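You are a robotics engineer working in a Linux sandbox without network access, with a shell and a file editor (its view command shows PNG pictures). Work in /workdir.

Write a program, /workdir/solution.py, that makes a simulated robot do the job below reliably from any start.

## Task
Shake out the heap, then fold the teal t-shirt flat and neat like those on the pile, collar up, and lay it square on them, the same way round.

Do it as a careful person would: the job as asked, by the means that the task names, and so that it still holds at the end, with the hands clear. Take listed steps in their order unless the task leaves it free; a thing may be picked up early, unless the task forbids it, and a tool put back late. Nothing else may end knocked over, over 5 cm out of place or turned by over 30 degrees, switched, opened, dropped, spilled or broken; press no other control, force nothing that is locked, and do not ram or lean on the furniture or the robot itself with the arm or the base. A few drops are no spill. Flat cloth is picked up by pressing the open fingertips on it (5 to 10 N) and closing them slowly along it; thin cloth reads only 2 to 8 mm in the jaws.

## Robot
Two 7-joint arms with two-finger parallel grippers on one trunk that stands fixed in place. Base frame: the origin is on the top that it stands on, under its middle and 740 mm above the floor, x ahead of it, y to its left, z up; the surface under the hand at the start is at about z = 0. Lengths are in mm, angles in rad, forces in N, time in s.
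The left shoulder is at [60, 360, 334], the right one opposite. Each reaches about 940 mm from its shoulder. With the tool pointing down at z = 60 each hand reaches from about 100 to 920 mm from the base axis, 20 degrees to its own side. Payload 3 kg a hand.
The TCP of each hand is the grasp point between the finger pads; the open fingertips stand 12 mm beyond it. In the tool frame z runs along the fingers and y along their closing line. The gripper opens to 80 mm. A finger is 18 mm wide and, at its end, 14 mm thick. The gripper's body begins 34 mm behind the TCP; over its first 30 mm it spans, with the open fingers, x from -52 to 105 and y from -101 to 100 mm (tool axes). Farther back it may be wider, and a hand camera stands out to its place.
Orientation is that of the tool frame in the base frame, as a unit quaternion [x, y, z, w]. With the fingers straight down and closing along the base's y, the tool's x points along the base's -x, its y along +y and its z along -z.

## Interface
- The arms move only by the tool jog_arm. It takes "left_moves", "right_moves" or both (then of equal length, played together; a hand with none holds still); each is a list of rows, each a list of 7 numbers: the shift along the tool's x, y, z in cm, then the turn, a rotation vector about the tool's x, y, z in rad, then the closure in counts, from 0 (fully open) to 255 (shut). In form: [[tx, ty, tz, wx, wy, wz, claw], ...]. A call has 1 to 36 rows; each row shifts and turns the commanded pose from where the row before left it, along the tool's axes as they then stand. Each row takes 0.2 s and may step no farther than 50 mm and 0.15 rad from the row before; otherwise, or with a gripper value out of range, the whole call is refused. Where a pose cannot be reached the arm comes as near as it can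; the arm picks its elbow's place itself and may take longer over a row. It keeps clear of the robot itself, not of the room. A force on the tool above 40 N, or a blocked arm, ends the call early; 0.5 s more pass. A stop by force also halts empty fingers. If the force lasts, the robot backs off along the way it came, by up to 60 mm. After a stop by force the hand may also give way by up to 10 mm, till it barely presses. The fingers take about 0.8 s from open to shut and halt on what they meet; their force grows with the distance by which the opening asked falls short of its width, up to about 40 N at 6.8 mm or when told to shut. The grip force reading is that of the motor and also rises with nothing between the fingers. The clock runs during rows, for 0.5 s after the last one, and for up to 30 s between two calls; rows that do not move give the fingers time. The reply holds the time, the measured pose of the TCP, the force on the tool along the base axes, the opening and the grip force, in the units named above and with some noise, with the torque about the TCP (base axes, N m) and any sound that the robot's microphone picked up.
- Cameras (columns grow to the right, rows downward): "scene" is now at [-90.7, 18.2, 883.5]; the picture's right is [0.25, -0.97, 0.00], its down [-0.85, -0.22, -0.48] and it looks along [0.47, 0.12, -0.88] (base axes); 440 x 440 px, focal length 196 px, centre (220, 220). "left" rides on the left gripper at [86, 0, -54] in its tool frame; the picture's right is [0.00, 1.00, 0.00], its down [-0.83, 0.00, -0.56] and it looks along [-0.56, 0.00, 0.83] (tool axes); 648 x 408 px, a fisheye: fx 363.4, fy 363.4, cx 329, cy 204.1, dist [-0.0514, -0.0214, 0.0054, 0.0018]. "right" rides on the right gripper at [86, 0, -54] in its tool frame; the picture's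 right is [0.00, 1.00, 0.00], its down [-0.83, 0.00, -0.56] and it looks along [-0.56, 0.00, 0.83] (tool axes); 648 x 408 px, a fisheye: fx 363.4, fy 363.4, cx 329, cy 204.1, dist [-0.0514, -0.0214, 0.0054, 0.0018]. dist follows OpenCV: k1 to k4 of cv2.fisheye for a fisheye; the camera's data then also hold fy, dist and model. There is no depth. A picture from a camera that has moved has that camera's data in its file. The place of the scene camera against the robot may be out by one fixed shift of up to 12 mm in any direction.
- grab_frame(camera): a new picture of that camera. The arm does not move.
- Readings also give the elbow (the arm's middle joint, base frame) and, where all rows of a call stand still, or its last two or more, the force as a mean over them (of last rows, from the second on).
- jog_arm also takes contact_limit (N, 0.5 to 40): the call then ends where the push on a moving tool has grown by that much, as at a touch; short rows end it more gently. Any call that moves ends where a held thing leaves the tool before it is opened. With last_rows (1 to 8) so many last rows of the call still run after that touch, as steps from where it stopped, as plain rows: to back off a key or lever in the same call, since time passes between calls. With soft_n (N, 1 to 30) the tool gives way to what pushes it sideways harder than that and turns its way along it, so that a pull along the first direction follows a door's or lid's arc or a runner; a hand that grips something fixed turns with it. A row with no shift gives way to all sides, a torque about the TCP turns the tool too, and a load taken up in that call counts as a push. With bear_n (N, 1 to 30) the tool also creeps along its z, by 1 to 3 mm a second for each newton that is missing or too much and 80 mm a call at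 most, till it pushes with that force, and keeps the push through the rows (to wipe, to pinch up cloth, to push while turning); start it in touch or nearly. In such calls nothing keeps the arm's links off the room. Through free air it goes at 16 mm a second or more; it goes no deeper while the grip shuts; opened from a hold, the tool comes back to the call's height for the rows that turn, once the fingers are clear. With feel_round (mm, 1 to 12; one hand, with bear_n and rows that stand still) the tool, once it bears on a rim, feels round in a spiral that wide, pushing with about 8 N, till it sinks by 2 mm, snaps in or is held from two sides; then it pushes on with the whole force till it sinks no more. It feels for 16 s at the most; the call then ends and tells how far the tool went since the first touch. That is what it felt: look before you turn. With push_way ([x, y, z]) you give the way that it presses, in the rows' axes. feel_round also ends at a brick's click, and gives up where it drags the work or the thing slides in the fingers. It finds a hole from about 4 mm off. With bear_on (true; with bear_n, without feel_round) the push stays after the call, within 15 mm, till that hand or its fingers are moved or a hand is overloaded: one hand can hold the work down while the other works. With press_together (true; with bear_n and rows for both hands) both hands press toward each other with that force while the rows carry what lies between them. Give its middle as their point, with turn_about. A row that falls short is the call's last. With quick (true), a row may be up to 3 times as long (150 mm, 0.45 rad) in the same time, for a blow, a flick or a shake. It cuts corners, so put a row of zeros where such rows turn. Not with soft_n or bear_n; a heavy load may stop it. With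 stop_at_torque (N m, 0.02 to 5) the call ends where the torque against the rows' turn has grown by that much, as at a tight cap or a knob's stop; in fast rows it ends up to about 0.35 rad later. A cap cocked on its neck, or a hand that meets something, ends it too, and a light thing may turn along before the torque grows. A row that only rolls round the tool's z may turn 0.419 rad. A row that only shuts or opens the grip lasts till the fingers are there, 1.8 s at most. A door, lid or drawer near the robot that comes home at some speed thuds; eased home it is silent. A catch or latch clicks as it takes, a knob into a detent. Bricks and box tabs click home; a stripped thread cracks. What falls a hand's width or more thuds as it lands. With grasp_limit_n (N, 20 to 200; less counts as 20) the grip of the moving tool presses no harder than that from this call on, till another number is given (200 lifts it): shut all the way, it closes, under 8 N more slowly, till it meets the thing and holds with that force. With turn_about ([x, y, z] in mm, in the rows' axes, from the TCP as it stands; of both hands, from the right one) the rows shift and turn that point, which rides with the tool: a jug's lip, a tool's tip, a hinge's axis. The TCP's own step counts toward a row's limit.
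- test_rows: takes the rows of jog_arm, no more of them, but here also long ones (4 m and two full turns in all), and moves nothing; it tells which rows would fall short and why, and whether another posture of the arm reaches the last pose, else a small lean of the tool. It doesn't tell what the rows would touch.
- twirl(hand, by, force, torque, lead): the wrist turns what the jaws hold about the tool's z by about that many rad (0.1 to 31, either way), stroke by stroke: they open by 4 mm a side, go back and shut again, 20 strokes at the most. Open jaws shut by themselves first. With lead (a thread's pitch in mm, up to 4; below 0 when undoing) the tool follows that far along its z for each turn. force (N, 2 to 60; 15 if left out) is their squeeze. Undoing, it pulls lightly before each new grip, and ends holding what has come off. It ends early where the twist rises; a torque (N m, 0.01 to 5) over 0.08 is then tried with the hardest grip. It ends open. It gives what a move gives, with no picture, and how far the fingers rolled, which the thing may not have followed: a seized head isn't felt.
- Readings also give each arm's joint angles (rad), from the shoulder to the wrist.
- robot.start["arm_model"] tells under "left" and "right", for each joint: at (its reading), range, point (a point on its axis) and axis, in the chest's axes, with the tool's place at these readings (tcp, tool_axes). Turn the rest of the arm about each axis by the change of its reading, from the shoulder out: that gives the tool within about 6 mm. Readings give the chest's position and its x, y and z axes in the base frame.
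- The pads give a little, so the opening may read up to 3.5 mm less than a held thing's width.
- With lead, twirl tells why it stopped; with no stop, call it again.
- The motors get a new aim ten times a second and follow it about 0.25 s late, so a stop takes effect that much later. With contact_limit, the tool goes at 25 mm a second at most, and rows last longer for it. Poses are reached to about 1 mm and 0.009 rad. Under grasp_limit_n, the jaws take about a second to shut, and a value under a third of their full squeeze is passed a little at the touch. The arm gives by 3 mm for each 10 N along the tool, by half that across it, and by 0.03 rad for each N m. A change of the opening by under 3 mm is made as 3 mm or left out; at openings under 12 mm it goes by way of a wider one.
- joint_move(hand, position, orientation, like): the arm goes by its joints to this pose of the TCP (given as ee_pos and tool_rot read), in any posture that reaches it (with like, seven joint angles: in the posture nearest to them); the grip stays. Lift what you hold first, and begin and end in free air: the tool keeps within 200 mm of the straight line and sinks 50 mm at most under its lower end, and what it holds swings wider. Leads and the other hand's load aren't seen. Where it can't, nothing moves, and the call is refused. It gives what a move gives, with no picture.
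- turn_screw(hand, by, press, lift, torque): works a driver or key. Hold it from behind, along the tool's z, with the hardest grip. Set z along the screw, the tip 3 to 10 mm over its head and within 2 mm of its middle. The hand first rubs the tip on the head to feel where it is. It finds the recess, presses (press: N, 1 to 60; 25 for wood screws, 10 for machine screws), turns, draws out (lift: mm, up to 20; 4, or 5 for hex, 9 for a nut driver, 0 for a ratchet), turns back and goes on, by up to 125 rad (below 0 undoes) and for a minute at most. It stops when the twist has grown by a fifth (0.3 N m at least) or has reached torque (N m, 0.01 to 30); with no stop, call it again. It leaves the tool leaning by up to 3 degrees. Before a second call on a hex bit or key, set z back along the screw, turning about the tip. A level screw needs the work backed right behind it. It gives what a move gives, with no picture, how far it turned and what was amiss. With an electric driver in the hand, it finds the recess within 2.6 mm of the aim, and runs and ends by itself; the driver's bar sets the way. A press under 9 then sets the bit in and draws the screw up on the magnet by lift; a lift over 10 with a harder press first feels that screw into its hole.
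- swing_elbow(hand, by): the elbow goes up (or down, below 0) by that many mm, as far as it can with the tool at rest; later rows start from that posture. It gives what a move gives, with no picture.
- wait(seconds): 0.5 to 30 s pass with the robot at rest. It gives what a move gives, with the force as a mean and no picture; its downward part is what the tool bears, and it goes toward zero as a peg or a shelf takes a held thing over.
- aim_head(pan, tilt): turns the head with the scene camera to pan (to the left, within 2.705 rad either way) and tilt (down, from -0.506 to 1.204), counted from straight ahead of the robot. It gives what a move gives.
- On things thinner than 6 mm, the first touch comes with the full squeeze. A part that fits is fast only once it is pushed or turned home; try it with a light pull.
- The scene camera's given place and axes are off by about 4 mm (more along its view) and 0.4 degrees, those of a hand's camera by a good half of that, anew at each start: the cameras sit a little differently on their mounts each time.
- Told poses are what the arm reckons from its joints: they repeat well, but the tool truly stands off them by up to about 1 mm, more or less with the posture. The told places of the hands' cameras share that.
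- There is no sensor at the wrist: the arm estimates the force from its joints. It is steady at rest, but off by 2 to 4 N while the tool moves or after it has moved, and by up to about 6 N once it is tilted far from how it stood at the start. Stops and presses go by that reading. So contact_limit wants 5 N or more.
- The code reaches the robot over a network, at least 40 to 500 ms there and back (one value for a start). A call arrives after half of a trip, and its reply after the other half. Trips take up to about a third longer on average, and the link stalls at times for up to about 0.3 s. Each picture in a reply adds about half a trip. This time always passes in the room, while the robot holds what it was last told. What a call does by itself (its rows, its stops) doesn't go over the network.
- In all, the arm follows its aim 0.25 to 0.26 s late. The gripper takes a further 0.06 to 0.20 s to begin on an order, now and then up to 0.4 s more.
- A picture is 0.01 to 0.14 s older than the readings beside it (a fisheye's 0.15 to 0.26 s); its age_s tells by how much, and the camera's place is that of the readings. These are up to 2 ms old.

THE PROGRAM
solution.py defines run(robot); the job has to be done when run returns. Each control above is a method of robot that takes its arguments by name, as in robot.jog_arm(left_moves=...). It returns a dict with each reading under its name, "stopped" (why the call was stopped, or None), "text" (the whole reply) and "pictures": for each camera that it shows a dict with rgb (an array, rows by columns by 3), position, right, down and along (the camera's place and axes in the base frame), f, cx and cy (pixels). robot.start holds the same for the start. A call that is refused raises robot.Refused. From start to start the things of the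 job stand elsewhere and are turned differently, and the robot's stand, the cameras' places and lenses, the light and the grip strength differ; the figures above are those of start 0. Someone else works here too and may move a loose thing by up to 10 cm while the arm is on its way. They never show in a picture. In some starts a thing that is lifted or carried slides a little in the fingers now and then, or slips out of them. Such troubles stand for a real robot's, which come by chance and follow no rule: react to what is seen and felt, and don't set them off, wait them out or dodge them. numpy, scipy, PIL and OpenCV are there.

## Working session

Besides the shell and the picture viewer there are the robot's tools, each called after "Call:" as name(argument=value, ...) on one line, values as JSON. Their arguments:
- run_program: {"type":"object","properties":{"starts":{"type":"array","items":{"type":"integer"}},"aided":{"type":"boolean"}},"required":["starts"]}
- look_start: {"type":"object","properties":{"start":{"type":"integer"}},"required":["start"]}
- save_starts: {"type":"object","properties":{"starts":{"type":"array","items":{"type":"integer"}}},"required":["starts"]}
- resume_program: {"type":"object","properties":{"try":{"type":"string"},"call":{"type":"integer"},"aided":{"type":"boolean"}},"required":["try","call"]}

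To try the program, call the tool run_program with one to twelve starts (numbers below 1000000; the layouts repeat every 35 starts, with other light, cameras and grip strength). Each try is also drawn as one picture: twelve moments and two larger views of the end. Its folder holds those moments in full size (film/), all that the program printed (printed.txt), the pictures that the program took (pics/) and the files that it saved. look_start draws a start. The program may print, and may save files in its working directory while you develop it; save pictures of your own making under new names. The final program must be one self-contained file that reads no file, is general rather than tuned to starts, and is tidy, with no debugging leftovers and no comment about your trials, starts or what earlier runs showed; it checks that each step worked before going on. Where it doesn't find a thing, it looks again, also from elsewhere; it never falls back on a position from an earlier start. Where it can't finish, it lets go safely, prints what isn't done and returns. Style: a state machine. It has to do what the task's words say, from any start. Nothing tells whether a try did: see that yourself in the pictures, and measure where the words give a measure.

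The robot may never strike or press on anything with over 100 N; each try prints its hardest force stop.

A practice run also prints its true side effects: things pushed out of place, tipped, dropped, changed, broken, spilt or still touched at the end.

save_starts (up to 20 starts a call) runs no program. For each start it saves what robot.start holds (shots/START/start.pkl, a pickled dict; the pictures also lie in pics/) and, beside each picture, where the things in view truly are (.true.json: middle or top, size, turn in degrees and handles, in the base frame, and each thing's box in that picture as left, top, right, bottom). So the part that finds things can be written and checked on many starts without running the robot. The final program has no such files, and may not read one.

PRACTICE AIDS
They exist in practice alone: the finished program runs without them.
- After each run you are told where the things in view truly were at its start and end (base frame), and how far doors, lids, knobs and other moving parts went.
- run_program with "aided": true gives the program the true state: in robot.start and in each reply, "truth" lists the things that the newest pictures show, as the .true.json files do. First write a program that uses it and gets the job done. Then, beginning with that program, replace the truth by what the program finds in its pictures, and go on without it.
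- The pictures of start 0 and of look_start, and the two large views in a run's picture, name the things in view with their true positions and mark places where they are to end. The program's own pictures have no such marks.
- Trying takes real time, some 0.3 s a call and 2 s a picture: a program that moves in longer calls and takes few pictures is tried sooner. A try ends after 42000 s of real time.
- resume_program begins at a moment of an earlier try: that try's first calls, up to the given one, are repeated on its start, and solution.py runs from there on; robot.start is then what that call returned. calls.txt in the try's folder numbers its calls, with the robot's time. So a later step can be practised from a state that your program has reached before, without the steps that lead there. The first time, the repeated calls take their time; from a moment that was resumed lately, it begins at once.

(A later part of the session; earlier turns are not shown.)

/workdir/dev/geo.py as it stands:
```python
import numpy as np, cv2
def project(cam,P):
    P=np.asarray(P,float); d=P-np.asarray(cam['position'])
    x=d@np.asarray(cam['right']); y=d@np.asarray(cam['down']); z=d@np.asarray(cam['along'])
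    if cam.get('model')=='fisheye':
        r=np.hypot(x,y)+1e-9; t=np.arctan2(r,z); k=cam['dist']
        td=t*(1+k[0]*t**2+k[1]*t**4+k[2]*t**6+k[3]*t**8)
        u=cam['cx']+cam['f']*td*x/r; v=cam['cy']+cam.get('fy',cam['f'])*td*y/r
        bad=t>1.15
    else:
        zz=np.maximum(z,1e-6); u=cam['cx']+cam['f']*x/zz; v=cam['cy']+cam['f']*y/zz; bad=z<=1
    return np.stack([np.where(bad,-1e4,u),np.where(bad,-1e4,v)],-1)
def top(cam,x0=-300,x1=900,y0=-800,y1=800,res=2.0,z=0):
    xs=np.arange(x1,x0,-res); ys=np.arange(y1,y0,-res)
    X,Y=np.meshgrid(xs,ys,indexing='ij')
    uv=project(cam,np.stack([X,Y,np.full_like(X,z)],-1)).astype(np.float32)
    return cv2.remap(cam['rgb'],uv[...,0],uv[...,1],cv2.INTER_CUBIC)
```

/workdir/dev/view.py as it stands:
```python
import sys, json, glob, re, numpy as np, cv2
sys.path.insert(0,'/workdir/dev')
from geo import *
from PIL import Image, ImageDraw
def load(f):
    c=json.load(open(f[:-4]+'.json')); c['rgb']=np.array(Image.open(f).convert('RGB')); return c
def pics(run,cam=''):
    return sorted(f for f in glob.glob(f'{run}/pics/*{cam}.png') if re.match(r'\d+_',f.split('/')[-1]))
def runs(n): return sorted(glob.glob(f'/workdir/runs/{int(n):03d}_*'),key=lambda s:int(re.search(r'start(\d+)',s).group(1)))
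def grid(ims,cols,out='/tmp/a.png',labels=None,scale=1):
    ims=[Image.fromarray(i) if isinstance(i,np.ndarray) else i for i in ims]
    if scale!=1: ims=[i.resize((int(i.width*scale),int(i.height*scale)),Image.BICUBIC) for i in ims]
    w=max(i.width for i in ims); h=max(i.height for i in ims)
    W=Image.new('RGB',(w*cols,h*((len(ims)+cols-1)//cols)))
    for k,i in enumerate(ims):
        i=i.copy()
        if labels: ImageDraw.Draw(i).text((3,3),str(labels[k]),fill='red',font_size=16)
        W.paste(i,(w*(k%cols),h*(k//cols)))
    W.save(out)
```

Call:
run_program(starts=[66,67,68,69,48,50,58,56,36,37,65,53], aided=true)

```text
start 66: the program ran to its end; ended at 350 s after 116 calls; force stops 0; side effects: none; picture: runs/034_start66/film.png
truly, at the start (base frame, mm): teal t-shirt middle [392.0, 18.0, 32.0], its own corners (two of the hem, then the upper outer ends) [[471.0, 9.0, 1.0], [398.0, 14.0, 1.0], [361.0, 124.0, 1.0], [433.0, -67.0, 1.0]], the middle of its top edge [314.0, 55.0, 5.0], 21% lying open; folded teal t-shirt middle [444.0, 311.0, 40.0], turned 75.0 degrees; folded teal t-shirt middle [434.0, 310.0, 19.0], turned 72.0 degrees; shirt board middle [449.0, 304.0, 5.0], turned 73.0 degrees
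truly, at the end (base frame, mm): teal t-shirt middle [461.0, 309.0, 66.0], its own corners (two of the hem, then the upper outer ends) [[348.0, 291.0, 52.0], [426.0, 403.0, 55.0], [430.0, 306.0, 64.0], [441.0, 343.0, 73.0]], the middle of its top edge [351.0, 338.0, 52.0], 27% lying open; folded teal t-shirt middle [444.0, 311.0, 40.0], turned 75.0 degrees; folded teal t-shirt middle [434.0, 310.0, 19.0], turned 72.0 degrees
pick_up spread turn_over brush_sleeve fold_side fold_side fold_half carry return_pile

start 67: the program ran to its end; ended at 624 s after 178 calls; force stops 0; side effects: none; picture: runs/034_start67/film.png
truly, at the start (base frame, mm): teal t-shirt middle [339.0, 95.0, 32.0], its own corners (two of the hem, then the upper outer ends) [[418.0, 96.0, 1.0], [345.0, 91.0, 1.0], [294.0, 196.0, 1.0], [390.0, 15.0, 1.0]], the middle of its top edge [256.0, 121.0, 5.0], 20% lying open; folded teal t-shirt middle [386.0, 377.0, 40.0], turned 97.0 degrees; folded teal t-shirt middle [374.0, 368.0, 19.0], turned 94.0 degrees; shirt board middle [393.0, 373.0, 5.0], turned 96.0 degrees
truly, at the end (base frame, mm): teal t-shirt middle [371.0, -164.0, 4.0], its own corners (two of the hem, then the upper outer ends) [[112.0, -98.0, 9.0], [336.0, 94.0, 11.0], [611.0, -72.0, 8.0], [266.0, -407.0, 1.0]], the middle of its top edge [507.0, -303.0, 2.0], 97% lying open; folded teal t-shirt middle [386.0, 377.0, 40.0], turned 97.0 degrees; folded teal t-shirt middle [374.0, 368.0, 19.0], turned 94.0 degrees; shirt board middle [393.0, 373.0, 5.0], turned 96.0 degrees
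pick_up spread regrip turn_over turn_over turn_over turn_over turn_over pick_up spread regrip turn_over turn_over turn_over brush_sleeve

start 68: the program ran to its end; ended at 337 s after 106 calls; force stops 0; side effects: none; picture: runs/034_start68/film.png
truly, at the start (base frame, mm): teal t-shirt middle [370.0, 133.0, 32.0], its own corners (two of the hem, then the upper outer ends) [[448.0, 121.0, 1.0], [376.0, 128.0, 1.0], [343.0, 241.0, 1.0], [407.0, 46.0, 1.0]], the middle of its top edge [293.0, 174.0, 5.0], 20% lying open; folded teal t-shirt middle [431.0, 392.0, 40.0], turned 82.0 degrees; folded teal t-shirt middle [421.0, 396.0, 19.0], turned 79.0 degrees; shirt board middle [437.0, 387.0, 5.0], turned 80.0 degrees
truly, at the end (base frame, mm): teal t-shirt middle [453.0, 385.0, 66.0], its own corners (two of the hem, then the upper outer ends) [[349.0, 374.0, 55.0], [395.0, 451.0, 60.0], [417.0, 371.0, 63.0], [427.0, 422.0, 72.0]], the middle of its top edge [341.0, 393.0, 52.0], 25% lying open; folded teal t-shirt middle [431.0, 392.0, 40.0], turned 82.0 degrees; folded teal t-shirt middle [421.0, 396.0, 19.0], turned 79.0 degrees; shirt board middle [437.0, 387.0, 5.0], turned 80.0 degrees
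pick_up spread turn_over fold_side fold_side fold_half carry return_pile

start 69: the program ran to its end; ended at 412 s after 126 calls; force stops 0; side effects: none; picture: runs/034_start69/film.png
truly, at the start (base frame, mm): teal t-shirt middle [414.0, -54.0, 32.0], its own corners (two of the hem, then the upper outer ends) [[489.0, -79.0, 1.0], [419.0, -59.0, 1.0], [405.0, 56.0, 1.0], [436.0, -145.0, 1.0]], the middle of its top edge [344.0, -1.0, 5.0], 20% lying open; folded teal t-shirt middle [443.0, 372.0, 40.0], turned 114.0 degrees; folded teal t-shirt middle [436.0, 365.0, 19.0], turned 111.0 degrees; shirt board middle [451.0, 370.0, 5.0], turned 113.0 degrees
truly, at the end (base frame, mm): teal t-shirt middle [474.0, 374.0, 67.0], its own corners (two of the hem, then the upper outer ends) [[409.0, 296.0, 55.0], [386.0, 402.0, 52.0], [444.0, 344.0, 71.0], [426.0, 382.0, 78.0]], the middle of its top edge [373.0, 304.0, 52.0], 28% lying open; folded teal t-shirt middle [447.0, 365.0, 40.0], turned 117.0 degrees; folded teal t-shirt middle [441.0, 361.0, 19.0], turned 115.0 degrees; shirt board middle [455.0, 364.0, 5.0], turned 116.0 degrees
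pick_up spread turn_over fold_side fold_side fold_half carry return_pile return_pile

start 48: the program ran to its end; ended at 451 s after 161 calls; force stops 1, the hardest at 55 N; side effects: shirt is still touched; picture: runs/034_start48/film.png
truly, at the start (base frame, mm): teal t-shirt middle [316.0, 87.0, 32.0], its own corners (two of the hem, then the upper outer ends) [[390.0, 59.0, 1.0], [320.0, 81.0, 1.0], [310.0, 197.0, 1.0], [335.0, -6.0, 1.0]], the middle of its top edge [248.0, 141.0, 5.0], 21% lying open; folded teal t-shirt middle [370.0, 406.0, 40.0], turned 94.0 degrees; folded teal t-shirt middle [358.0, 399.0, 19.0], turned 91.0 degrees; shirt board middle [377.0, 401.0, 5.0], turned 93.0 degrees
truly, at the end (base frame, mm): teal t-shirt middle [252.0, 327.0, 129.0], its own corners (two of the hem, then the upper outer ends) [[284.0, 230.0, 177.0], [256.0, 463.0, 28.0], [314.0, 338.0, 52.0], [284.0, 311.0, 86.0]], the middle of its top edge [234.0, 275.0, 13.0], 15% lying open; folded teal t-shirt middle [378.0, 384.0, 40.0], turned 97.0 degrees; folded teal t-shirt middle [365.0, 375.0, 19.0], turned 94.0 degrees; shirt board middle [384.0, 380.0, 5.0], turned 96.0 degrees
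pick_up make_room spread turn_over fold_side fold_side fold_half carry !a hand fell short of its way !the arms cannot reach !the arms cannot reach pick_up !a hand fell short of its way pick_up !a hand fell short of its way pick_up !no tip of the shirt is in reach pick_up !a hand fell short of its way

start 50: the program ran to its end; ended at 376 s after 129 calls; force stops 1, the hardest at 51 N; side effects: none; picture: runs/034_start50/film.png
truly, at the start (base frame, mm): teal t-shirt middle [405.0, 55.0, 32.0], its own corners (two of the hem, then the upper outer ends) [[476.0, 91.0, 1.0], [413.0, 55.0, 1.0], [320.0, 126.0, 1.0], [486.0, 7.0, 1.0]], the middle of its top edge [319.0, 42.0, 5.0], 20% lying open; folded teal t-shirt middle [428.0, 483.0, 40.0], turned 101.0 degrees; folded teal t-shirt middle [417.0, 471.0, 19.0], turned 99.0 degrees; shirt board middle [436.0, 479.0, 5.0], turned 100.0 degrees
truly, at the end (base frame, mm): teal t-shirt middle [443.0, 474.0, 65.0], its own corners (two of the hem, then the upper outer ends) [[351.0, 403.0, 56.0], [350.0, 498.0, 61.0], [423.0, 439.0, 61.0], [398.0, 497.0, 67.0]], the middle of its top edge [334.0, 451.0, 52.0], 27% lying open; folded teal t-shirt middle [427.0, 470.0, 40.0], turned 106.0 degrees; folded teal t-shirt middle [417.0, 458.0, 19.0], turned 103.0 degrees; shirt board middle [435.0, 467.0, 5.0], turned 105.0 degrees
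pick_up spread turn_over fold_side fold_side fold_half carry return_pile return_pile

start 58: the program ran to its end; ended at 431 s after 149 calls; force stops 0; side effects: none; picture: runs/034_start58/film.png
truly, at the start (base frame, mm): teal t-shirt middle [363.0, 94.0, 32.0], its own corners (two of the hem, then the upper outer ends) [[441.0, 109.0, 1.0], [370.0, 92.0, 1.0], [302.0, 186.0, 1.0], [427.0, 25.0, 1.0]], the middle of its top edge [277.0, 106.0, 5.0], 21% lying open; folded teal t-shirt middle [475.0, 467.0, 40.0], turned 104.0 degrees; folded teal t-shirt middle [465.0, 454.0, 19.0], turned 102.0 degrees; shirt board middle [483.0, 464.0, 5.0], turned 103.0 degrees
truly, at the end (base frame, mm): teal t-shirt middle [489.0, 463.0, 67.0], its own corners (two of the hem, then the upper outer ends) [[418.0, 377.0, 52.0], [414.0, 495.0, 63.0], [448.0, 439.0, 68.0], [450.0, 479.0, 75.0]], the middle of its top edge [380.0, 423.0, 52.0], 27% lying open; folded teal t-shirt middle [474.0, 460.0, 40.0], turned 108.0 degrees; folded teal t-shirt middle [464.0, 450.0, 19.0], turned 105.0 degrees; shirt board middle [481.0, 458.0, 5.0], turned 107.0 degrees
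pick_up spread turn_over brush_sleeve draw_sleeve fold_side fold_side fold_half carry return_pile return_pile

start 56: the program ran to its end; ended at 479 s after 159 calls; force stops 0; side effects: none; picture: runs/034_start56/film.png
truly, at the start (base frame, mm): teal t-shirt middle [294.0, 10.0, 32.0], its own corners (two of the hem, then the upper outer ends) [[358.0, -37.0, 1.0], [297.0, 3.0, 1.0], [319.0, 118.0, 1.0], [288.0, -84.0, 1.0]], the middle of its top edge [244.0, 81.0, 5.0], 21% lying open; folded teal t-shirt middle [555.0, 192.0, 40.0], turned 53.0 degrees; folded teal t-shirt middle [539.0, 192.0, 19.0], turned 51.0 degrees; shirt board middle [557.0, 184.0, 5.0], turned 52.0 degrees
truly, at the end (base frame, mm): teal t-shirt middle [578.0, 183.0, 65.0], its own corners (two of the hem, then the upper outer ends) [[482.0, 201.0, 57.0], [522.0, 271.0, 60.0], [562.0, 209.0, 73.0], [562.0, 224.0, 60.0]], the middle of its top edge [474.0, 222.0, 52.0], 27% lying open
pick_up make_room spread turn_over brush_sleeve turn_over turn_over fold_side fold_side fold_half carry return_pile return_pile

start 36: the program ran to its end; ended at 638 s after 227 calls; force stops 0; side effects: shirt board was pushed out of place; picture: runs/034_start36/film.png
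truly, at the start (base frame, mm): teal t-shirt middle [275.0, -82.0, 32.0], its own corners (two of the hem, then the upper outer ends) [[350.0, -105.0, 1.0], [280.0, -88.0, 1.0], [263.0, 28.0, 1.0], [299.0, -173.0, 1.0]], the middle of its top edge [204.0, -31.0, 5.0], 21% lying open; folded teal t-shirt middle [560.0, 90.0, 40.0], turned 44.0 degrees; folded teal t-shirt middle [552.0, 96.0, 19.0], turned 41.0 degrees; shirt board middle [561.0, 82.0, 5.0], turned 42.0 degrees
truly, at the end (base frame, mm): teal t-shirt middle [392.0, 49.0, 7.0], its own corners (two of the hem, then the upper outer ends) [[628.0, 74.0, 20.0], [466.0, -181.0, 11.0], [189.0, -94.0, 11.0], [452.0, 279.0, 19.0]], the middle of its top edge [406.0, 36.0, 6.0], 67% lying open
pick_up make_room spread turn_over fold_side fold_side !a hand fell short of its way fold_side !the arms cannot reach fold_side !the arms cannot reach pick_up spread regrip spread regrip spread turn_over turn_over !the left hand has no cloth spread regrip spread

start 37: the program ran to its end; ended at 400 s after 132 calls; force stops 0; side effects: none; picture: runs/034_start37/film.png
truly, at the start (base frame, mm): teal t-shirt middle [322.0, 14.0, 32.0], its own corners (two of the hem, then the upper outer ends) [[370.0, -50.0, 1.0], [323.0, 6.0, 1.0], [377.0, 110.0, 1.0], [289.0, -75.0, 1.0]], the middle of its top edge [294.0, 96.0, 5.0], 21% lying open; folded teal t-shirt middle [542.0, 146.0, 40.0], turned 33.0 degrees; folded teal t-shirt middle [537.0, 154.0, 19.0], turned 30.0 degrees; shirt board middle [542.0, 137.0, 5.0], turned 32.0 degrees
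truly, at the end (base frame, mm): teal t-shirt middle [568.0, 122.0, 67.0], its own corners (two of the hem, then the upper outer ends) [[469.0, 152.0, 56.0], [538.0, 200.0, 56.0], [530.0, 121.0, 78.0], [566.0, 148.0, 65.0]], the middle of its top edge [480.0, 191.0, 52.0], 25% lying open
pick_up make_room spread turn_over fold_side fold_side fold_half carry return_pile return_pile

start 65: the program ran to its end; ended at 650 s after 211 calls; force stops 0; side effects: none; picture: runs/034_start65/film.png
truly, at the start (base frame, mm): teal t-shirt middle [341.0, 103.0, 32.0], its own corners (two of the hem, then the upper outer ends) [[418.0, 123.0, 1.0], [348.0, 101.0, 1.0], [273.0, 190.0, 1.0], [410.0, 39.0, 1.0]], the middle of its top edge [254.0, 109.0, 5.0], 20% lying open; folded teal t-shirt middle [395.0, 525.0, 40.0], turned 71.0 degrees; folded teal t-shirt middle [385.0, 522.0, 19.0], turned 68.0 degrees; shirt board middle [400.0, 518.0, 5.0], turned 70.0 degrees
truly, at the end (base frame, mm): teal t-shirt middle [417.0, 501.0, 66.0], its own corners (two of the hem, then the upper outer ends) [[326.0, 474.0, 70.0], [330.0, 568.0, 55.0], [361.0, 544.0, 68.0], [394.0, 489.0, 61.0]], the middle of its top edge [312.0, 504.0, 56.0], 25% lying open; folded teal t-shirt middle [400.0, 514.0, 40.0], turned 75.0 degrees; folded teal t-shirt middle [390.0, 514.0, 19.0], turned 73.0 degrees; shirt board middle [405.0, 508.0, 5.0], turned 74.0 degrees
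pick_up spread turn_over brush_sleeve turn_over turn_over brush_sleeve turn_over !stopped in row 3 (left hand): the held t turn_over turn_over fold_side fold_side fold_half carry return_pile return_pile

start 53: the program ran to its end; ended at 319 s after 107 calls; force stops 0; side effects: none; picture: runs/034_start53/film.png
truly, at the start (base frame, mm): teal t-shirt middle [404.0, -36.0, 32.0], its own corners (two of the hem, then the upper outer ends) [[476.0, -2.0, 1.0], [411.0, -37.0, 1.0], [321.0, 37.0, 1.0], [483.0, -87.0, 1.0]], the middle of its top edge [317.0, -46.0, 5.0], 21% lying open; folded teal t-shirt middle [436.0, 348.0, 40.0], turned 96.0 degrees; folded teal t-shirt middle [424.0, 339.0, 19.0], turned 94.0 degrees; shirt board middle [443.0, 344.0, 5.0], turned 95.0 degrees
truly, at the end (base frame, mm): teal t-shirt middle [450.0, 352.0, 66.0], its own corners (two of the hem, then the upper outer ends) [[357.0, 303.0, 63.0], [360.0, 403.0, 59.0], [412.0, 334.0, 65.0], [423.0, 388.0, 72.0]], the middle of its top edge [339.0, 332.0, 52.0], 27% lying open; folded teal t-shirt middle [436.0, 348.0, 40.0], turned 96.0 degrees; folded teal t-shirt middle [424.0, 339.0, 19.0], turned 94.0 degrees; shirt board middle [443.0, 344.0, 5.0], turned 95.0 degrees
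pick_up spread turn_over fold_side fold_side fold_half carry return_pile
```

```bash
cd /workdir; cp -r src dev/src_034; cat dev/final.py | head -40; python3 dev/final.py 034; grep -h "onpile\|fault" runs/034_*/log.txt
```

```text
"""final.py RUN: true corners of the shirt in the (measured) pile frame at check_pile"""
import sys; sys.path.insert(0,'/workdir/dev')
from view import runs
import re,ast,numpy as np
np.set_printoptions(precision=0,suppress=True,linewidth=200)
for run in runs(sys.argv[1]):
    L=open(run+'/log.txt').read().split('\n'); st=''; last=None
    for i,l in enumerate(L):
        if l.startswith('STATE'): st=l.split()[1]
        if st=='check_pile' and "'corners'" in l:
            d=ast.literal_eval(l[l.index("{'corners'"):]); p=next(x for x in L[i:] if x.startswith('   pile ['))
            P=np.array(p[9:p.index(']')].split(),float)
            R=np.array([[np.cos(P[2]),np.sin(P[2])],[-np.sin(P[2]),np.cos(P[2])]])
            f=lambda q:((np.array(q)[:,:2]-P[:2])@R.T).round().astype(int).tolist()
            print(run.split('start')[1],'corners',f(d['corners']),'top',d['top_z'],'hem,cuffs',f(d['own_corners']),L[i+1].strip())
37 corners [[102, -83], [107, 91], [-94, 75], [-87, -85]] top 91.0 hem,cuffs [[-76, -39], [-56, 42], [-9, -22], [1, 22]] truepile [609.0, 170.0] 48.0
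37 corners [[102, -83], [107, 91], [-94, 75], [-87, -85]] top 91.0 hem,cuffs [[-76, -39], [-56, 42], [-9, -22], [1, 22]] truepile [609.0, 170.0] 48.0
37 corners [[102, -83], [107, 91], [-94, 75], [-87, -85]] top 91.0 hem,cuffs [[-76, -39], [-56, 42], [-9, -22], [1, 22]] truepile [609.0, 170.0] 48.0
50 corners [[105, -82], [114, 85], [-73, 103], [-92, -81]] top 92.0 hem,cuffs [[-92, -40], [-67, 52], [-14, -25], [-21, 37]] truepile [496.0, 171.0] 103.0
50 corners [[105, -82], [114, 85], [-73, 103], [-92, -81]] top 92.0 hem,cuffs [[-92, -40], [-67, 52], [-14, -25], [-21, 37]] truepile [496.0, 171.0] 103.0
50 corners [[105, -82], [114, 85], [-73, 103], [-92, -81]] top 92.0 hem,cuffs [[-92, -40], [-67, 52], [-14, -25], [-21, 37]] truepile [496.0, 171.0] 103.0
53 corners [[107, -84], [104, 91], [-87, 84], [-85, -92]] top 85.0 hem,cuffs [[-81, -36], [-67, 63], [-23, -11], [-6, 41]] truepile [436.0, 348.0] 96.0
53 corners [[107, -84], [104, 91], [-87, 84], [-85, -92]] top 85.0 hem,cuffs [[-81, -36], [-67, 63], [-23, -11], [-6, 41]] truepile [436.0, 348.0] 96.0
53 corners [[107, -84], [104, 91], [-87, 84], [-85, -92]] top 85.0 hem,cuffs [[-81, -36], [-67, 63], [-23, -11], [-6, 41]] truepile [436.0, 348.0] 96.0
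56 corners [[108, -89], [111, 89], [-83, 77], [-69, -95]] top 91.0 hem,cuffs [[-74, -25], [-68, 54], [-6, 16], [-12, 29]] truepile [641.0, 311.0] 62.0
56 corners [[108, -89], [111, 89], [-83, 77], [-69, -95]] top 91.0 hem,cuffs [[-74, -25], [-68, 54], [-6, 16], [-12, 29]] truepile [641.0, 311.0] 62.0
56 corners [[108, -89], [111, 89], [-83, 77], [-69, -95]] top 91.0 hem,cuffs [[-74, -25], [-68, 54], [-6, 16], [-12, 29]] truepile [641.0, 311.0] 62.0
58 corners [[104, -83], [106, 90], [-94, 84], [-92, -77]] top 90.0 hem,cuffs [[-76, -59], [-45, 55], [-29, -9], [-15, 29]] truepile [530.0, 272.0] 106.0
58 corners [[104, -83], [106, 90], [-94, 84], [-92, -77]] top 90.0 hem,cuffs [[-76, -59], [-45, 55], [-29, -9], [-15, 29]] truepile [530.0, 272.0] 106.0
58 corners [[104, -83], [106, 90], [-94, 84], [-92, -77]] top 90.0 hem,cuffs [[-76, -59], [-45, 55], [-29, -9], [-15, 29]] truepile [530.0, 272.0] 106.0
65 corners [[101, 84], [-73, 83], [-71, -102], [110, -79]] top 86.0 hem,cuffs [[-61, -52], [-80, 40], [-44, 25], [0, -21]] truepile [411.0, 287.0] 72.0
65 corners [[101, 84], [-73, 83], [-71, -102], [110, -79]] top 86.0 hem,cuffs [[-61, -52], [-80, 40], [-44, 25], [0, -21]] truepile [411.0, 287.0] 72.0
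65 corners [[101, 84], [-73, 83], [-71, -102], [110, -79]] top 86.0 hem,cuffs [[-61, -52], [-80, 40], [-44, 25], [0, -21]] truepile [411.0, 287.0] 72.0
66 corners [[108, 93], [-88, 93], [-84, -84], [106, -77]] top 88.0 hem,cuffs [[-86, -41], [-39, 87], [-11, -5], [-9, 33]] truepile [444.0, 311.0] 75.0
66 corners [[108, 93], [-88, 93], [-84, -84], [106, -77]] top 88.0 hem,cuffs [[-86, -41], [-39, 87], [-11, -5], [-9, 33]] truepile [444.0, 311.0] 75.0
66 corners [[108, 93], [-88, 93], [-84, -84], [106, -77]] top 88.0 hem,cuffs [[-86, -41], [-39, 87], [-11, -5], [-9, 33]] truepile [444.0, 311.0] 75.0
68 corners [[106, 87], [-74, 81], [-84, -92], [111, -82]] top 94.0 hem,cuffs [[-79, -30], [-44, 53], [-11, -23], [-9, 29]] truepile [431.0, 392.0] 82.0
68 corners [[106, 87], [-74, 81], [-84, -92], [111, -82]] top 94.0 hem,cuffs [[-79, -30], [-44, 53], [-11, -23], [-9, 29]] truepile [431.0, 392.0] 82.0
68 corners [[106, 87], [-74, 81], [-84, -92], [111, -82]] top 94.0 hem,cuffs [[-79, -30], [-44, 53], [-11, -23], [-9, 29]] truepile [431.0, 392.0] 82.0
69 corners [[120, -83], [112, 97], [-93, 59], [-70, -100]] top 92.0 hem,cuffs [[-66, -41], [-36, 64], [-12, -15], [-11, 27]] truepile [519.0, 207.0] 116.0
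69 corners [[120, -83], [112, 97], [-93, 59], [-70, -100]] top 92.0 hem,cuffs [[-66, -41], [-36, 64], [-12, -15], [-11, 27]] truepile [519.0, 207.0] 116.0
69 corners [[120, -83], [112, 97], [-93, 59], [-70, -100]] top 92.0 hem,cuffs [[-66, -41], [-36, 64], [-12, -15], [-11, 27]] truepile [519.0, 207.0] 116.0
   onpile [-109.  -92.] [121.  96.] print [ 7. -4.]
   onpile [-109.  -92.] [122.  97.] print [7. 3.]
   fault None
   onpile [-100. -107.] [144. 124.] print [18. 20.]
   onpile [-111.  -99.] [121.  99.] print [ 6. -5.]
   onpile [-110.  -96.] [122.  99.] print [6. 3.]
   fault None
   onpile [-113. -114.] [113.  84.] print [  0. -10.]
   onpile [-109.  -97.] [120.  96.] print [ 5. -7.]
   onpile [-109.  -96.] [120.  96.] print [ 5. -1.]
   fault None
   onpile [-111.  -98.] [118.  94.] print [ 10. -12.]
   onpile [-110.  -97.] [119.  94.] print [10. -4.]
   fault None
   onpile [-105. -102.] [130. 113.] print [13.  9.]
   onpile [-117.  -98.] [118.  92.] print [-3. -4.]
   onpile [-116.  -95.] [119.  90.] print [-2.  4.]
   fault None
   onpile [-122. -103.] [112.  89.] print [-9. -3.]
   onpile [-110. -108.] [120.  94.] print [ 11. -12.]
   onpile [-110. -108.] [120.  87.] print [10. -5.]
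   fault None
   onpile [ -98. -120.] [131.  85.] print [ 17. -11.]
   onpile [-110.  -98.] [119. 106.] print [5. 1.]
   onpile [-111.  -95.] [119. 104.] print [ 5. 10.]
   fault None
   onpile [-110. -100.] [122.  92.] print [ 10. -16.]
   onpile [-112.  -99.] [123.  87.] print [ 9. -8.]
   fault None
   onpile [-111. -106.] [131.  96.] print [ 10. -15.]
   onpile [-111. -106.] [130. 100.] print [10. -6.]
   fault None
   onpile [-110. -116.] [132.  97.] print [  9. -14.]
```

View /tmp/a.png

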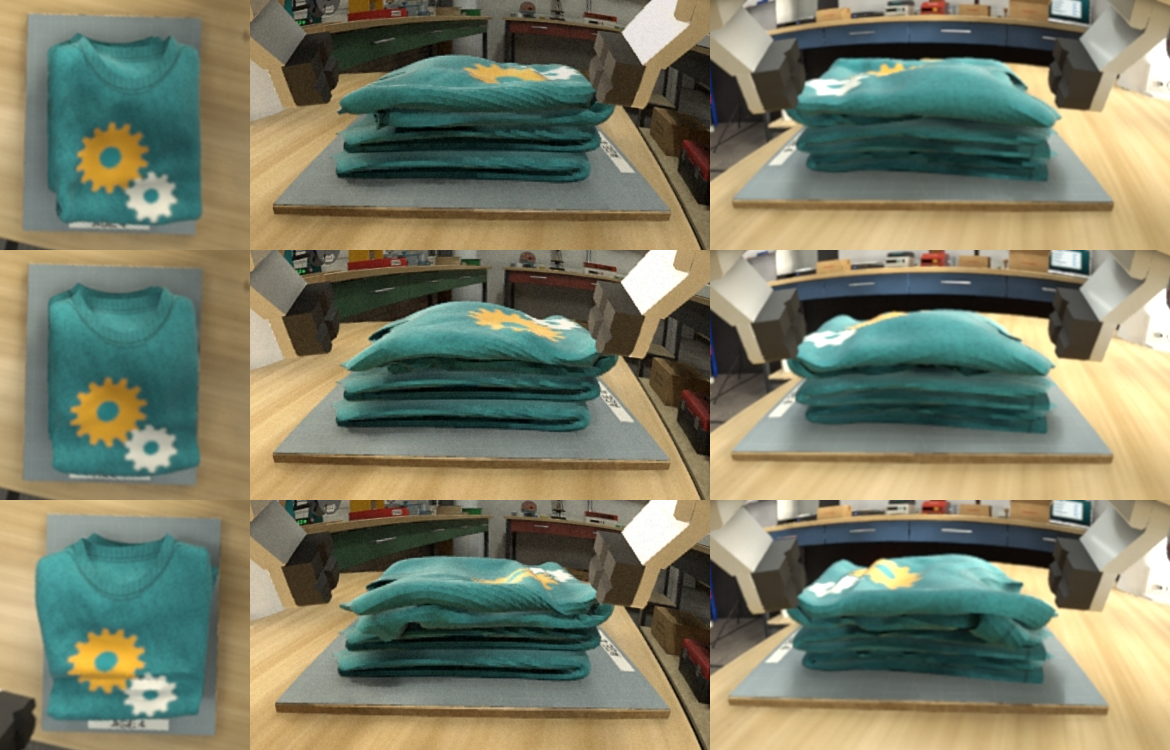

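```bash
cd /workdir && cat dev/ends.py; cat dev/view.py; python3 dev/ends.py 034
```

```text
"""ends.py RUN: the pile from above and from its side"""
import sys; sys.path.insert(0,'/workdir/dev')
from halves import *
ims=[];lab=[]
for run in runs(sys.argv[1]):
    hp=hand_pics(run); s=run.split('start')[1]
    pl=[x for x in hp if x[1]=='check_pile']; sides=sorted(glob.glob(run+'/side_*.png'))
    if not pl: continue
    k,_,f=pl[-2] if sides else pl[-1]
    fs=sorted(glob.glob(run+'/job_*.pkl')); J=pickle.load(open([g for g in fs if int(g[-7:-4])<k][-1],'rb'))
    a=local(load(f),J['pile']+(0,0,np.pi),-150,150,150,70,1.2)
    if sides: a=np.hstack([a,np.array(Image.open(sides[-1]).convert('RGB'))[::-1,::-1][0:250,80:580]])
    ims.append(a); lab.append(f'{s} {k}')
grid(ims,2 if ims[0].shape[1]>400 else 5,labels=lab)
import sys, json, glob, re, numpy as np, cv2
sys.path.insert(0,'/workdir/dev')
from geo import *
from PIL import Image, ImageDraw
def load(f):
    c=json.load(open(f[:-4]+'.json')); c['rgb']=np.array(Image.open(f).convert('RGB')); return c
def pics(run,cam=''):
    return sorted(f for f in glob.glob(f'{run}/pics/*{cam}.png') if re.match(r'\d+_',f.split('/')[-1]))
def runs(n): return sorted(glob.glob(f'/workdir/runs/{int(n):03d}_*'),key=lambda s:int(re.search(r'start(\d+)',s).group(1)))
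def grid(ims,cols,out='/tmp/a.png',labels=None,scale=1):
    ims=[Image.fromarray(i) if isinstance(i,np.ndarray) else i for i in ims]
    if scale!=1: ims=[i.resize((int(i.width*scale),int(i.height*scale)),Image.BICUBIC) for i in ims]
    w=max(i.width for i in ims); h=max(i.height for i in ims)
    W=Image.new('RGB',(w*cols,h*((len(ims)+cols-1)//cols)))
    for k,i in enumerate(ims):
        i=i.copy()
        if labels: ImageDraw.Draw(i).text((3,3),str(labels[k]),fill='red',font_size=16)
        W.paste(i,(w*(k%cols),h*(k//cols)))
    W.save(out)
```

View /tmp/a.png

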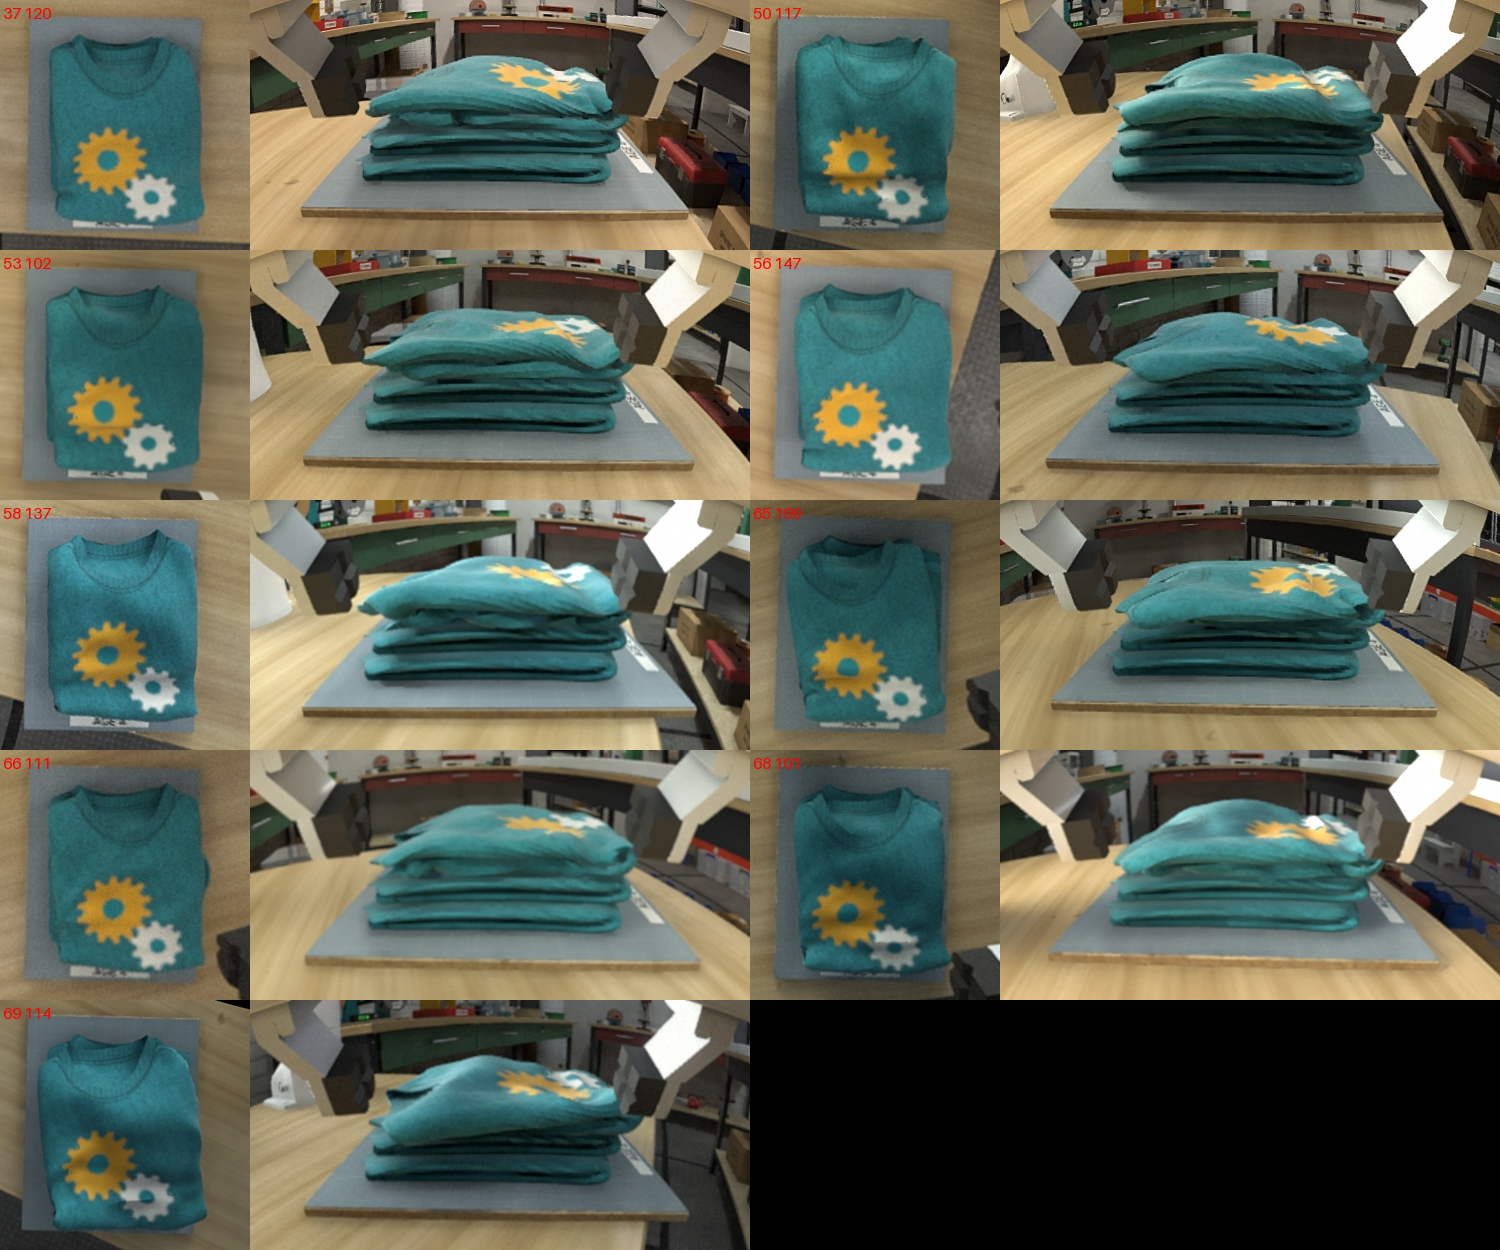

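```bash
cd /workdir && grep -n "STATE\|TROUBLE" runs/034_start48/log.txt | head -50; awk '/STATE check_packet/{f=1} f{print; n++} n>45{exit}' runs/034_start48/log.txt | cut -c1-330
```

```text
1:STATE survey call 0 t 0.0 real 0
12:STATE pick_up call 5 t 6.8 real 71
21:STATE make_room call 11 t 46.5 real 377
34:STATE shake call 19 t 65.9 real 632
42:STATE take_far_tip call 23 t 89.5 real 943
51:STATE spread call 29 t 108.1 real 1291
64:STATE assess call 38 t 123.6 real 1555
73:STATE turn_over call 43 t 135.4 real 1564
85:STATE assess call 52 t 170.1 real 1896
101:STATE fold_side call 58 t 181.2 real 1905
113:STATE check_sides call 66 t 209.1 real 2155
120:STATE fold_side call 69 t 216.3 real 2161
132:STATE check_sides call 77 t 243.2 real 2434
138:STATE fold_half call 79 t 247.8 real 2438
152:STATE check_packet call 90 t 282.1 real 2822
161:STATE bring_pile call 94 t 291.6 real 2835
168:STATE check_packet call 99 t 305.6 real 2848
177:STATE bring_pile call 103 t 314.3 real 2856
179:STATE carry call 103 t 314.3 real 2856
191:TROUBLE a hand fell short of its way
193:STATE recover call 113 t 350.9 real 3465
198:STATE shake call 116 t 354.9 real 3528
201:TROUBLE the arms cannot reach
203:STATE recover call 116 t 354.9 real 3529
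207:STATE shake call 118 t 357.6 real 3554
210:TROUBLE the arms cannot reach
212:STATE recover call 118 t 357.6 real 3555
218:STATE pick_up call 122 t 364.5 real 3630
232:TROUBLE a hand fell short of its way
234:STATE recover call 132 t 389.9 real 3848
239:STATE pick_up call 135 t 396.5 real 3896
245:TROUBLE a hand fell short of its way
247:STATE recover call 139 t 405.6 real 3967
252:STATE pick_up call 142 t 412.1 real 4020
263:TROUBLE no tip of the shirt is in reach
265:STATE recover call 144 t 414.1 real 4041
271:STATE pick_up call 148 t 419.1 real 4082
280:STATE shake call 154 t 445.0 real 4334
285:TROUBLE a hand fell short of its way
287:STATE recover call 156 t 448.9 real 4366
STATE check_packet call 90 t 282.1 real 2822
   91 jog 20 real 9 t 287.6  ('l', [438, 560, 365], 79.6, [-1, -1, 0], 'q', [-0.1, -0.1, -0.3, 2.1, -0.2, 1.6, -0.3]) ('r', [341, -540, 381], 79.9, [0, 1, 1], 'q', [-0.1, -0.8, -0.4, 2.6, -0.3, 1.3, 0.0]) 
   92 grab_frame {'camera': 'left'} {'corners': [[593.0, -114.0, 14.0], [418.0, -8.0, 17.0], [329.0, -158.0, 19.0], [512.0, -255.0, 27.0]], 'top_z': 38.0, 'own_corners': [[530.0, -199.0, 9.0], [569.0, -153.0, 6.0], [445.0, -129.0, 15.0], [474.0, -111.0, 19.0]], 'neck': [548.0, -178.0, 2.0]}
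   truepile [358.0, 563.0] 95.0
   93 jog 11 real 2 t 291.6  ('l', [339, 540, 380], 79.6, [-1, -1, 0], 'q', [-0.2, -0.8, -0.3, 2.6, -0.2, 1.3, -0.1]) ('r', [546, -136, 363], 79.9, [-1, 1, 0], 'q', [0.4, 0.2, -0.0, 1.7, 0.2, 1.7, 0.4]) 
   94 grab_frame {'camera': 'right'} {'corners': [[593.0, -114.0, 14.0], [418.0, -8.0, 17.0], [329.0, -158.0, 19.0], [512.0, -255.0, 27.0]], 'top_z': 38.0, 'own_corners': [[530.0, -199.0, 9.0], [569.0, -153.0, 6.0], [445.0, -129.0, 15.0], [474.0, -111.0, 19.0]], 'neck': [548.0, -178.0, 2.0]}
   truepile [358.0, 563.0] 95.0
   packet [217. 181.]
   pile [358.25 560.76   0.08] frame [ 457.96 -135.17   -0.52] [181.]
STATE bring_pile call 94 t 291.6 real 2835
   95 jog 16 real 3 t 295.7  ('l', [354, 712, 170], 79.6, [-2, -2, 0], 'q', [0.9, -0.6, -1.8, 2.3, -0.4, 1.0, -2.2]) ('r', [340, -540, 380], 79.9, [0, 0, 1], 'q', [-0.1, -0.8, -0.4, 2.6, -0.3, 1.3, 0.0]) 
   96 jog 5 real 1 t 297.2  ('l', [354, 712, 30], 79.6, [0, -1, 1], 'q', [1.2, -0.8, -2.2, 2.3, -0.6, 0.8, -2.1]) 
   97 jog 3 real 1 t 298.4  ('l', [354, 712, 17], 79.6, [0, -2, -1], 'q', [1.2, -0.8, -2.2, 2.2, -0.6, 0.8, -2.1]) 
   98 jog 19 real 6 t 302.8  ('l', [370, 509, 18], 79.7, [-1, 2, 4], 'q', [1.4, -0.7, -2.2, 2.7, -0.7, 0.4, -1.7]) 
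   99 jog 7 real 2 t 305.6  ('l', [368, 546, 169], 79.6, [-1, -1, 0], 'q', [0.6, -0.7, -1.4, 2.7, -0.4, 0.9, -1.8]) 
   pile [373.05 381.37   0.08] frame [ 457.96 -135.17   -0.52] [181.]
STATE check_packet call 99 t 305.6 real 2848
   100 jog 17 real 3 t 310.4  ('l', [452, 381, 364], 79.6, [0, -1, 0], 'q', [0.4, -0.2, -0.4, 2.2, -0.1, 1.6, 0.0]) ('r', [340, -540, 380], 79.9, [0, 1, 1], 'q', [-0.1, -0.8, -0.4, 2.6, -0.3, 1.3, 0.0]) 
   101 grab_frame {'camera': 'left'} {'corners': [[593.0, -114.0, 14.0], [418.0, -8.0, 17.0], [329.0, -158.0, 19.0], [512.0, -255.0, 27.0]], 'top_z': 38.0, 'own_corners': [[530.0, -199.0, 9.0], [569.0, -153.0, 6.0], [445.0, -129.0, 15.0], [474.0, -111.0, 19.0]], 'neck': [548.0, -178.0, 2.0]}
   truepile [377.0, 384.0] 97.0
   102 jog 11 real 2 t 314.3  ('l', [340, 540, 380], 79.6, [0, -1, 0], 'q', [0.1, -0.8, -0.5, 2.6, -0.4, 1.3, 0.1]) ('r', [535, -135, 364], 79.9, [-1, 1, 2], 'q', [0.4, 0.2, -0.0, 1.7, 0.2, 1.7, 0.4]) 
   103 grab_frame {'camera': 'right'} {'corners': [[593.0, -114.0, 14.0], [418.0, -8.0, 17.0], [329.0, -158.0, 19.0], [512.0, -255.0, 27.0]], 'top_z': 38.0, 'own_corners': [[530.0, -199.0, 9.0], [569.0, -153.0, 6.0], [445.0, -129.0, 15.0], [474.0, -111.0, 19.0]], 'neck': [548.0, -178.0, 2.0]}
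   truepile [377.0, 384.0] 97.0
   packet [217. 181.]
   pile [376.98 381.44   0.11] frame [ 458.35 -135.7    -0.52] [181.]
STATE bring_pile call 103 t 314.3 real 2856
   pile [376.98 381.44   0.11] frame [ 458.35 -135.7    -0.52] [181.]
STATE carry call 103 t 314.3 real 2856
   hold [-7.65] {'left': array([409.12, -24.84,  23.  ,   1.05,   0.4 ,   0.  ]), 'right': array([ 337.73, -150.58,   23.  ,    1.05,    0.  ,    0.  ])}
   104 jog 15 real 3 t 318.9  ('l', [429, 10, 110], 79.6, [-1, -2, 0], 'q', [0.7, 0.3, 0.0, 2.4, 0.8, 0.6, 1.1]) ('r', [318, -183, 110], 79.9, [1, 1, 0], 'q', [0.6, -0.2, 0.0, 3.0, 0.0, 0.3, -0.5]) 
   105 joint_move {'hand': 'left', 'position': [409.1193304543681, -24.839371097448776, 110.0], 'like': [0.8340274379528925, 0.0, 0.0, 2.6, -0.1, 0.3, 1.8884319716432554], 'orientation': [-0.4930886091605315, 0.84699121631666, -0.09995400947185328, -0.17169361953508389]}
   106 joint_move {'hand': 'right', 'position': [337.7289213840925, -150.57527597020047, 110.0], 'like': [0.6460954902081082, 0.0, 0.0, 2.6, -0.1, 0.3, -0.4083090434822547], 'orientation': [-0.5031174619245159, 0.8642180393318768, 0.0, 0.0]}
   107 jog 1 real 1 t 323.0  ('l', [408, -25, 109], 79.6, [-1, -2, 1], 'q', [0.2, 0.3, 0.6, 2.4, 0.5, 0.4, 1.3]) ('r', [338, -150, 110], 79.9, [0, 0, 1], 'q', [0.6, -0.1, 0.1, 2.9, 0.0, 0.3, -0.4]) 
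   108 jog 3 real 9 t 324.2  ('l', [410, -26, 30], 59.6, [-2, -3, 2], 'q', [0.3, 0.6, 0.5, 2.3, 0.5, 0.3, 1.3]) ('r', [337, -151, 27], 59.9, [0, 1, 1], 'q', [0.6, 0.3, -0.0, 2.8, -0.1, 0.0, -0.3]) 
   109 jog 36 real 133 t 330.5 stopped in row 28 (right hand): the force on the tool changed by as much as was asked; the commanded pose now lies on the row's line, as far along as the tool got ('l', [410, -26, 23], 59.6, [-1, 0, 4], 'q', [0.3, 0.6, 0.5, 2.3, 0.5, 0.2, 1.2]) ('r', [338, -151, 21], 59.9, [-2, 0, 4], 'q', [0.7, 0.
   110 jog 36 real 62 t 333.6 stopped in row 13 (left hand): the force on the tool changed by as much as was asked; the commanded pose now lies on the row's line, as far along as the tool got ('l', [410, -26, 23], 59.6, [-2, -1, 4], 'q', [0.3, 0.6, 0.5, 2.3, 0.5, 0.2, 1.2]) 
   111 jog 8 real 180 t 341.1  ('l', [410, -26, 22], 7.7, [0, -2, 9], 'q', [0.3, 0.6, 0.5, 2.3, 0.5, 0.2, 1.2]) ('r', [339, -150, 21], 7.6, [-1, 3, 5], 'q', [0.6, 0.3, -0.0, 2.8, -0.1, -0.0, -0.3]) 
   112 jog 36 real 200 t 349.7  ('l', [220, 434, 324], 7.2, [0, -1, 0], 'q', [-0.2, -1.3, -0.6, 2.9, -0.0, 1.6, 1.3]) ('r', [235, 292, 320], 7.0, [-1, 1, 0], 'q', [0.7, 0.3, 0.7, 1.8, -0.2, 0.8, -0.2]) 
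   113 jog 13 real 20 t 350.9  ('l', [220, 437, 274], 7.2, [0, -2, 0], 'q', [-0.2, -1.3, -0.7, 3.0, -0.2, 1.5, 1.3]) ('r', [236, 292, 268], 7.0, [-1, 1, 2], 'q', [0.7, 0.4, 0.7, 1.8, -0.3, 0.8, -0.2]) {'left hand out of reach, approached as far as the arm can': "row 2 (row 2: the arm would meet the robot's body; short by 6.0 mm 
TROUBLE a hand fell short of its way
   pile [376.98 381.44   0.11] frame [ 458.35 -135.7    -0.52] [181.]
STATE recover call 113 t 350.9 real 3465
   114 jog 3 real 24 t 352.1  ('r', [235, 296, 157], 7.0, [-1, 11, 10], 'q', [0.8, 0.6, 0.6, 1.9, -0.4, 0.6, -0.1]) 
   115 jog 1 real 27 t 353.8  ('r', [235, 296, 157], 40.0, [-1, 2, 1], 'q', [0.8, 0.6, 0.6, 1.9, -0.4, 0.6, -0.1]) 
   116 jog 2 real 11 t 354.9  ('r', [236, 292, 193], 40.0, [0, 0, 0], 'q', [0.7, 0.5, 0.6, 1.9, -0.4, 0.6, -0.1]) 
   pile [376.98 381.44   0.11] frame [ 458.35 -135.7    -0.52] [181.]
```

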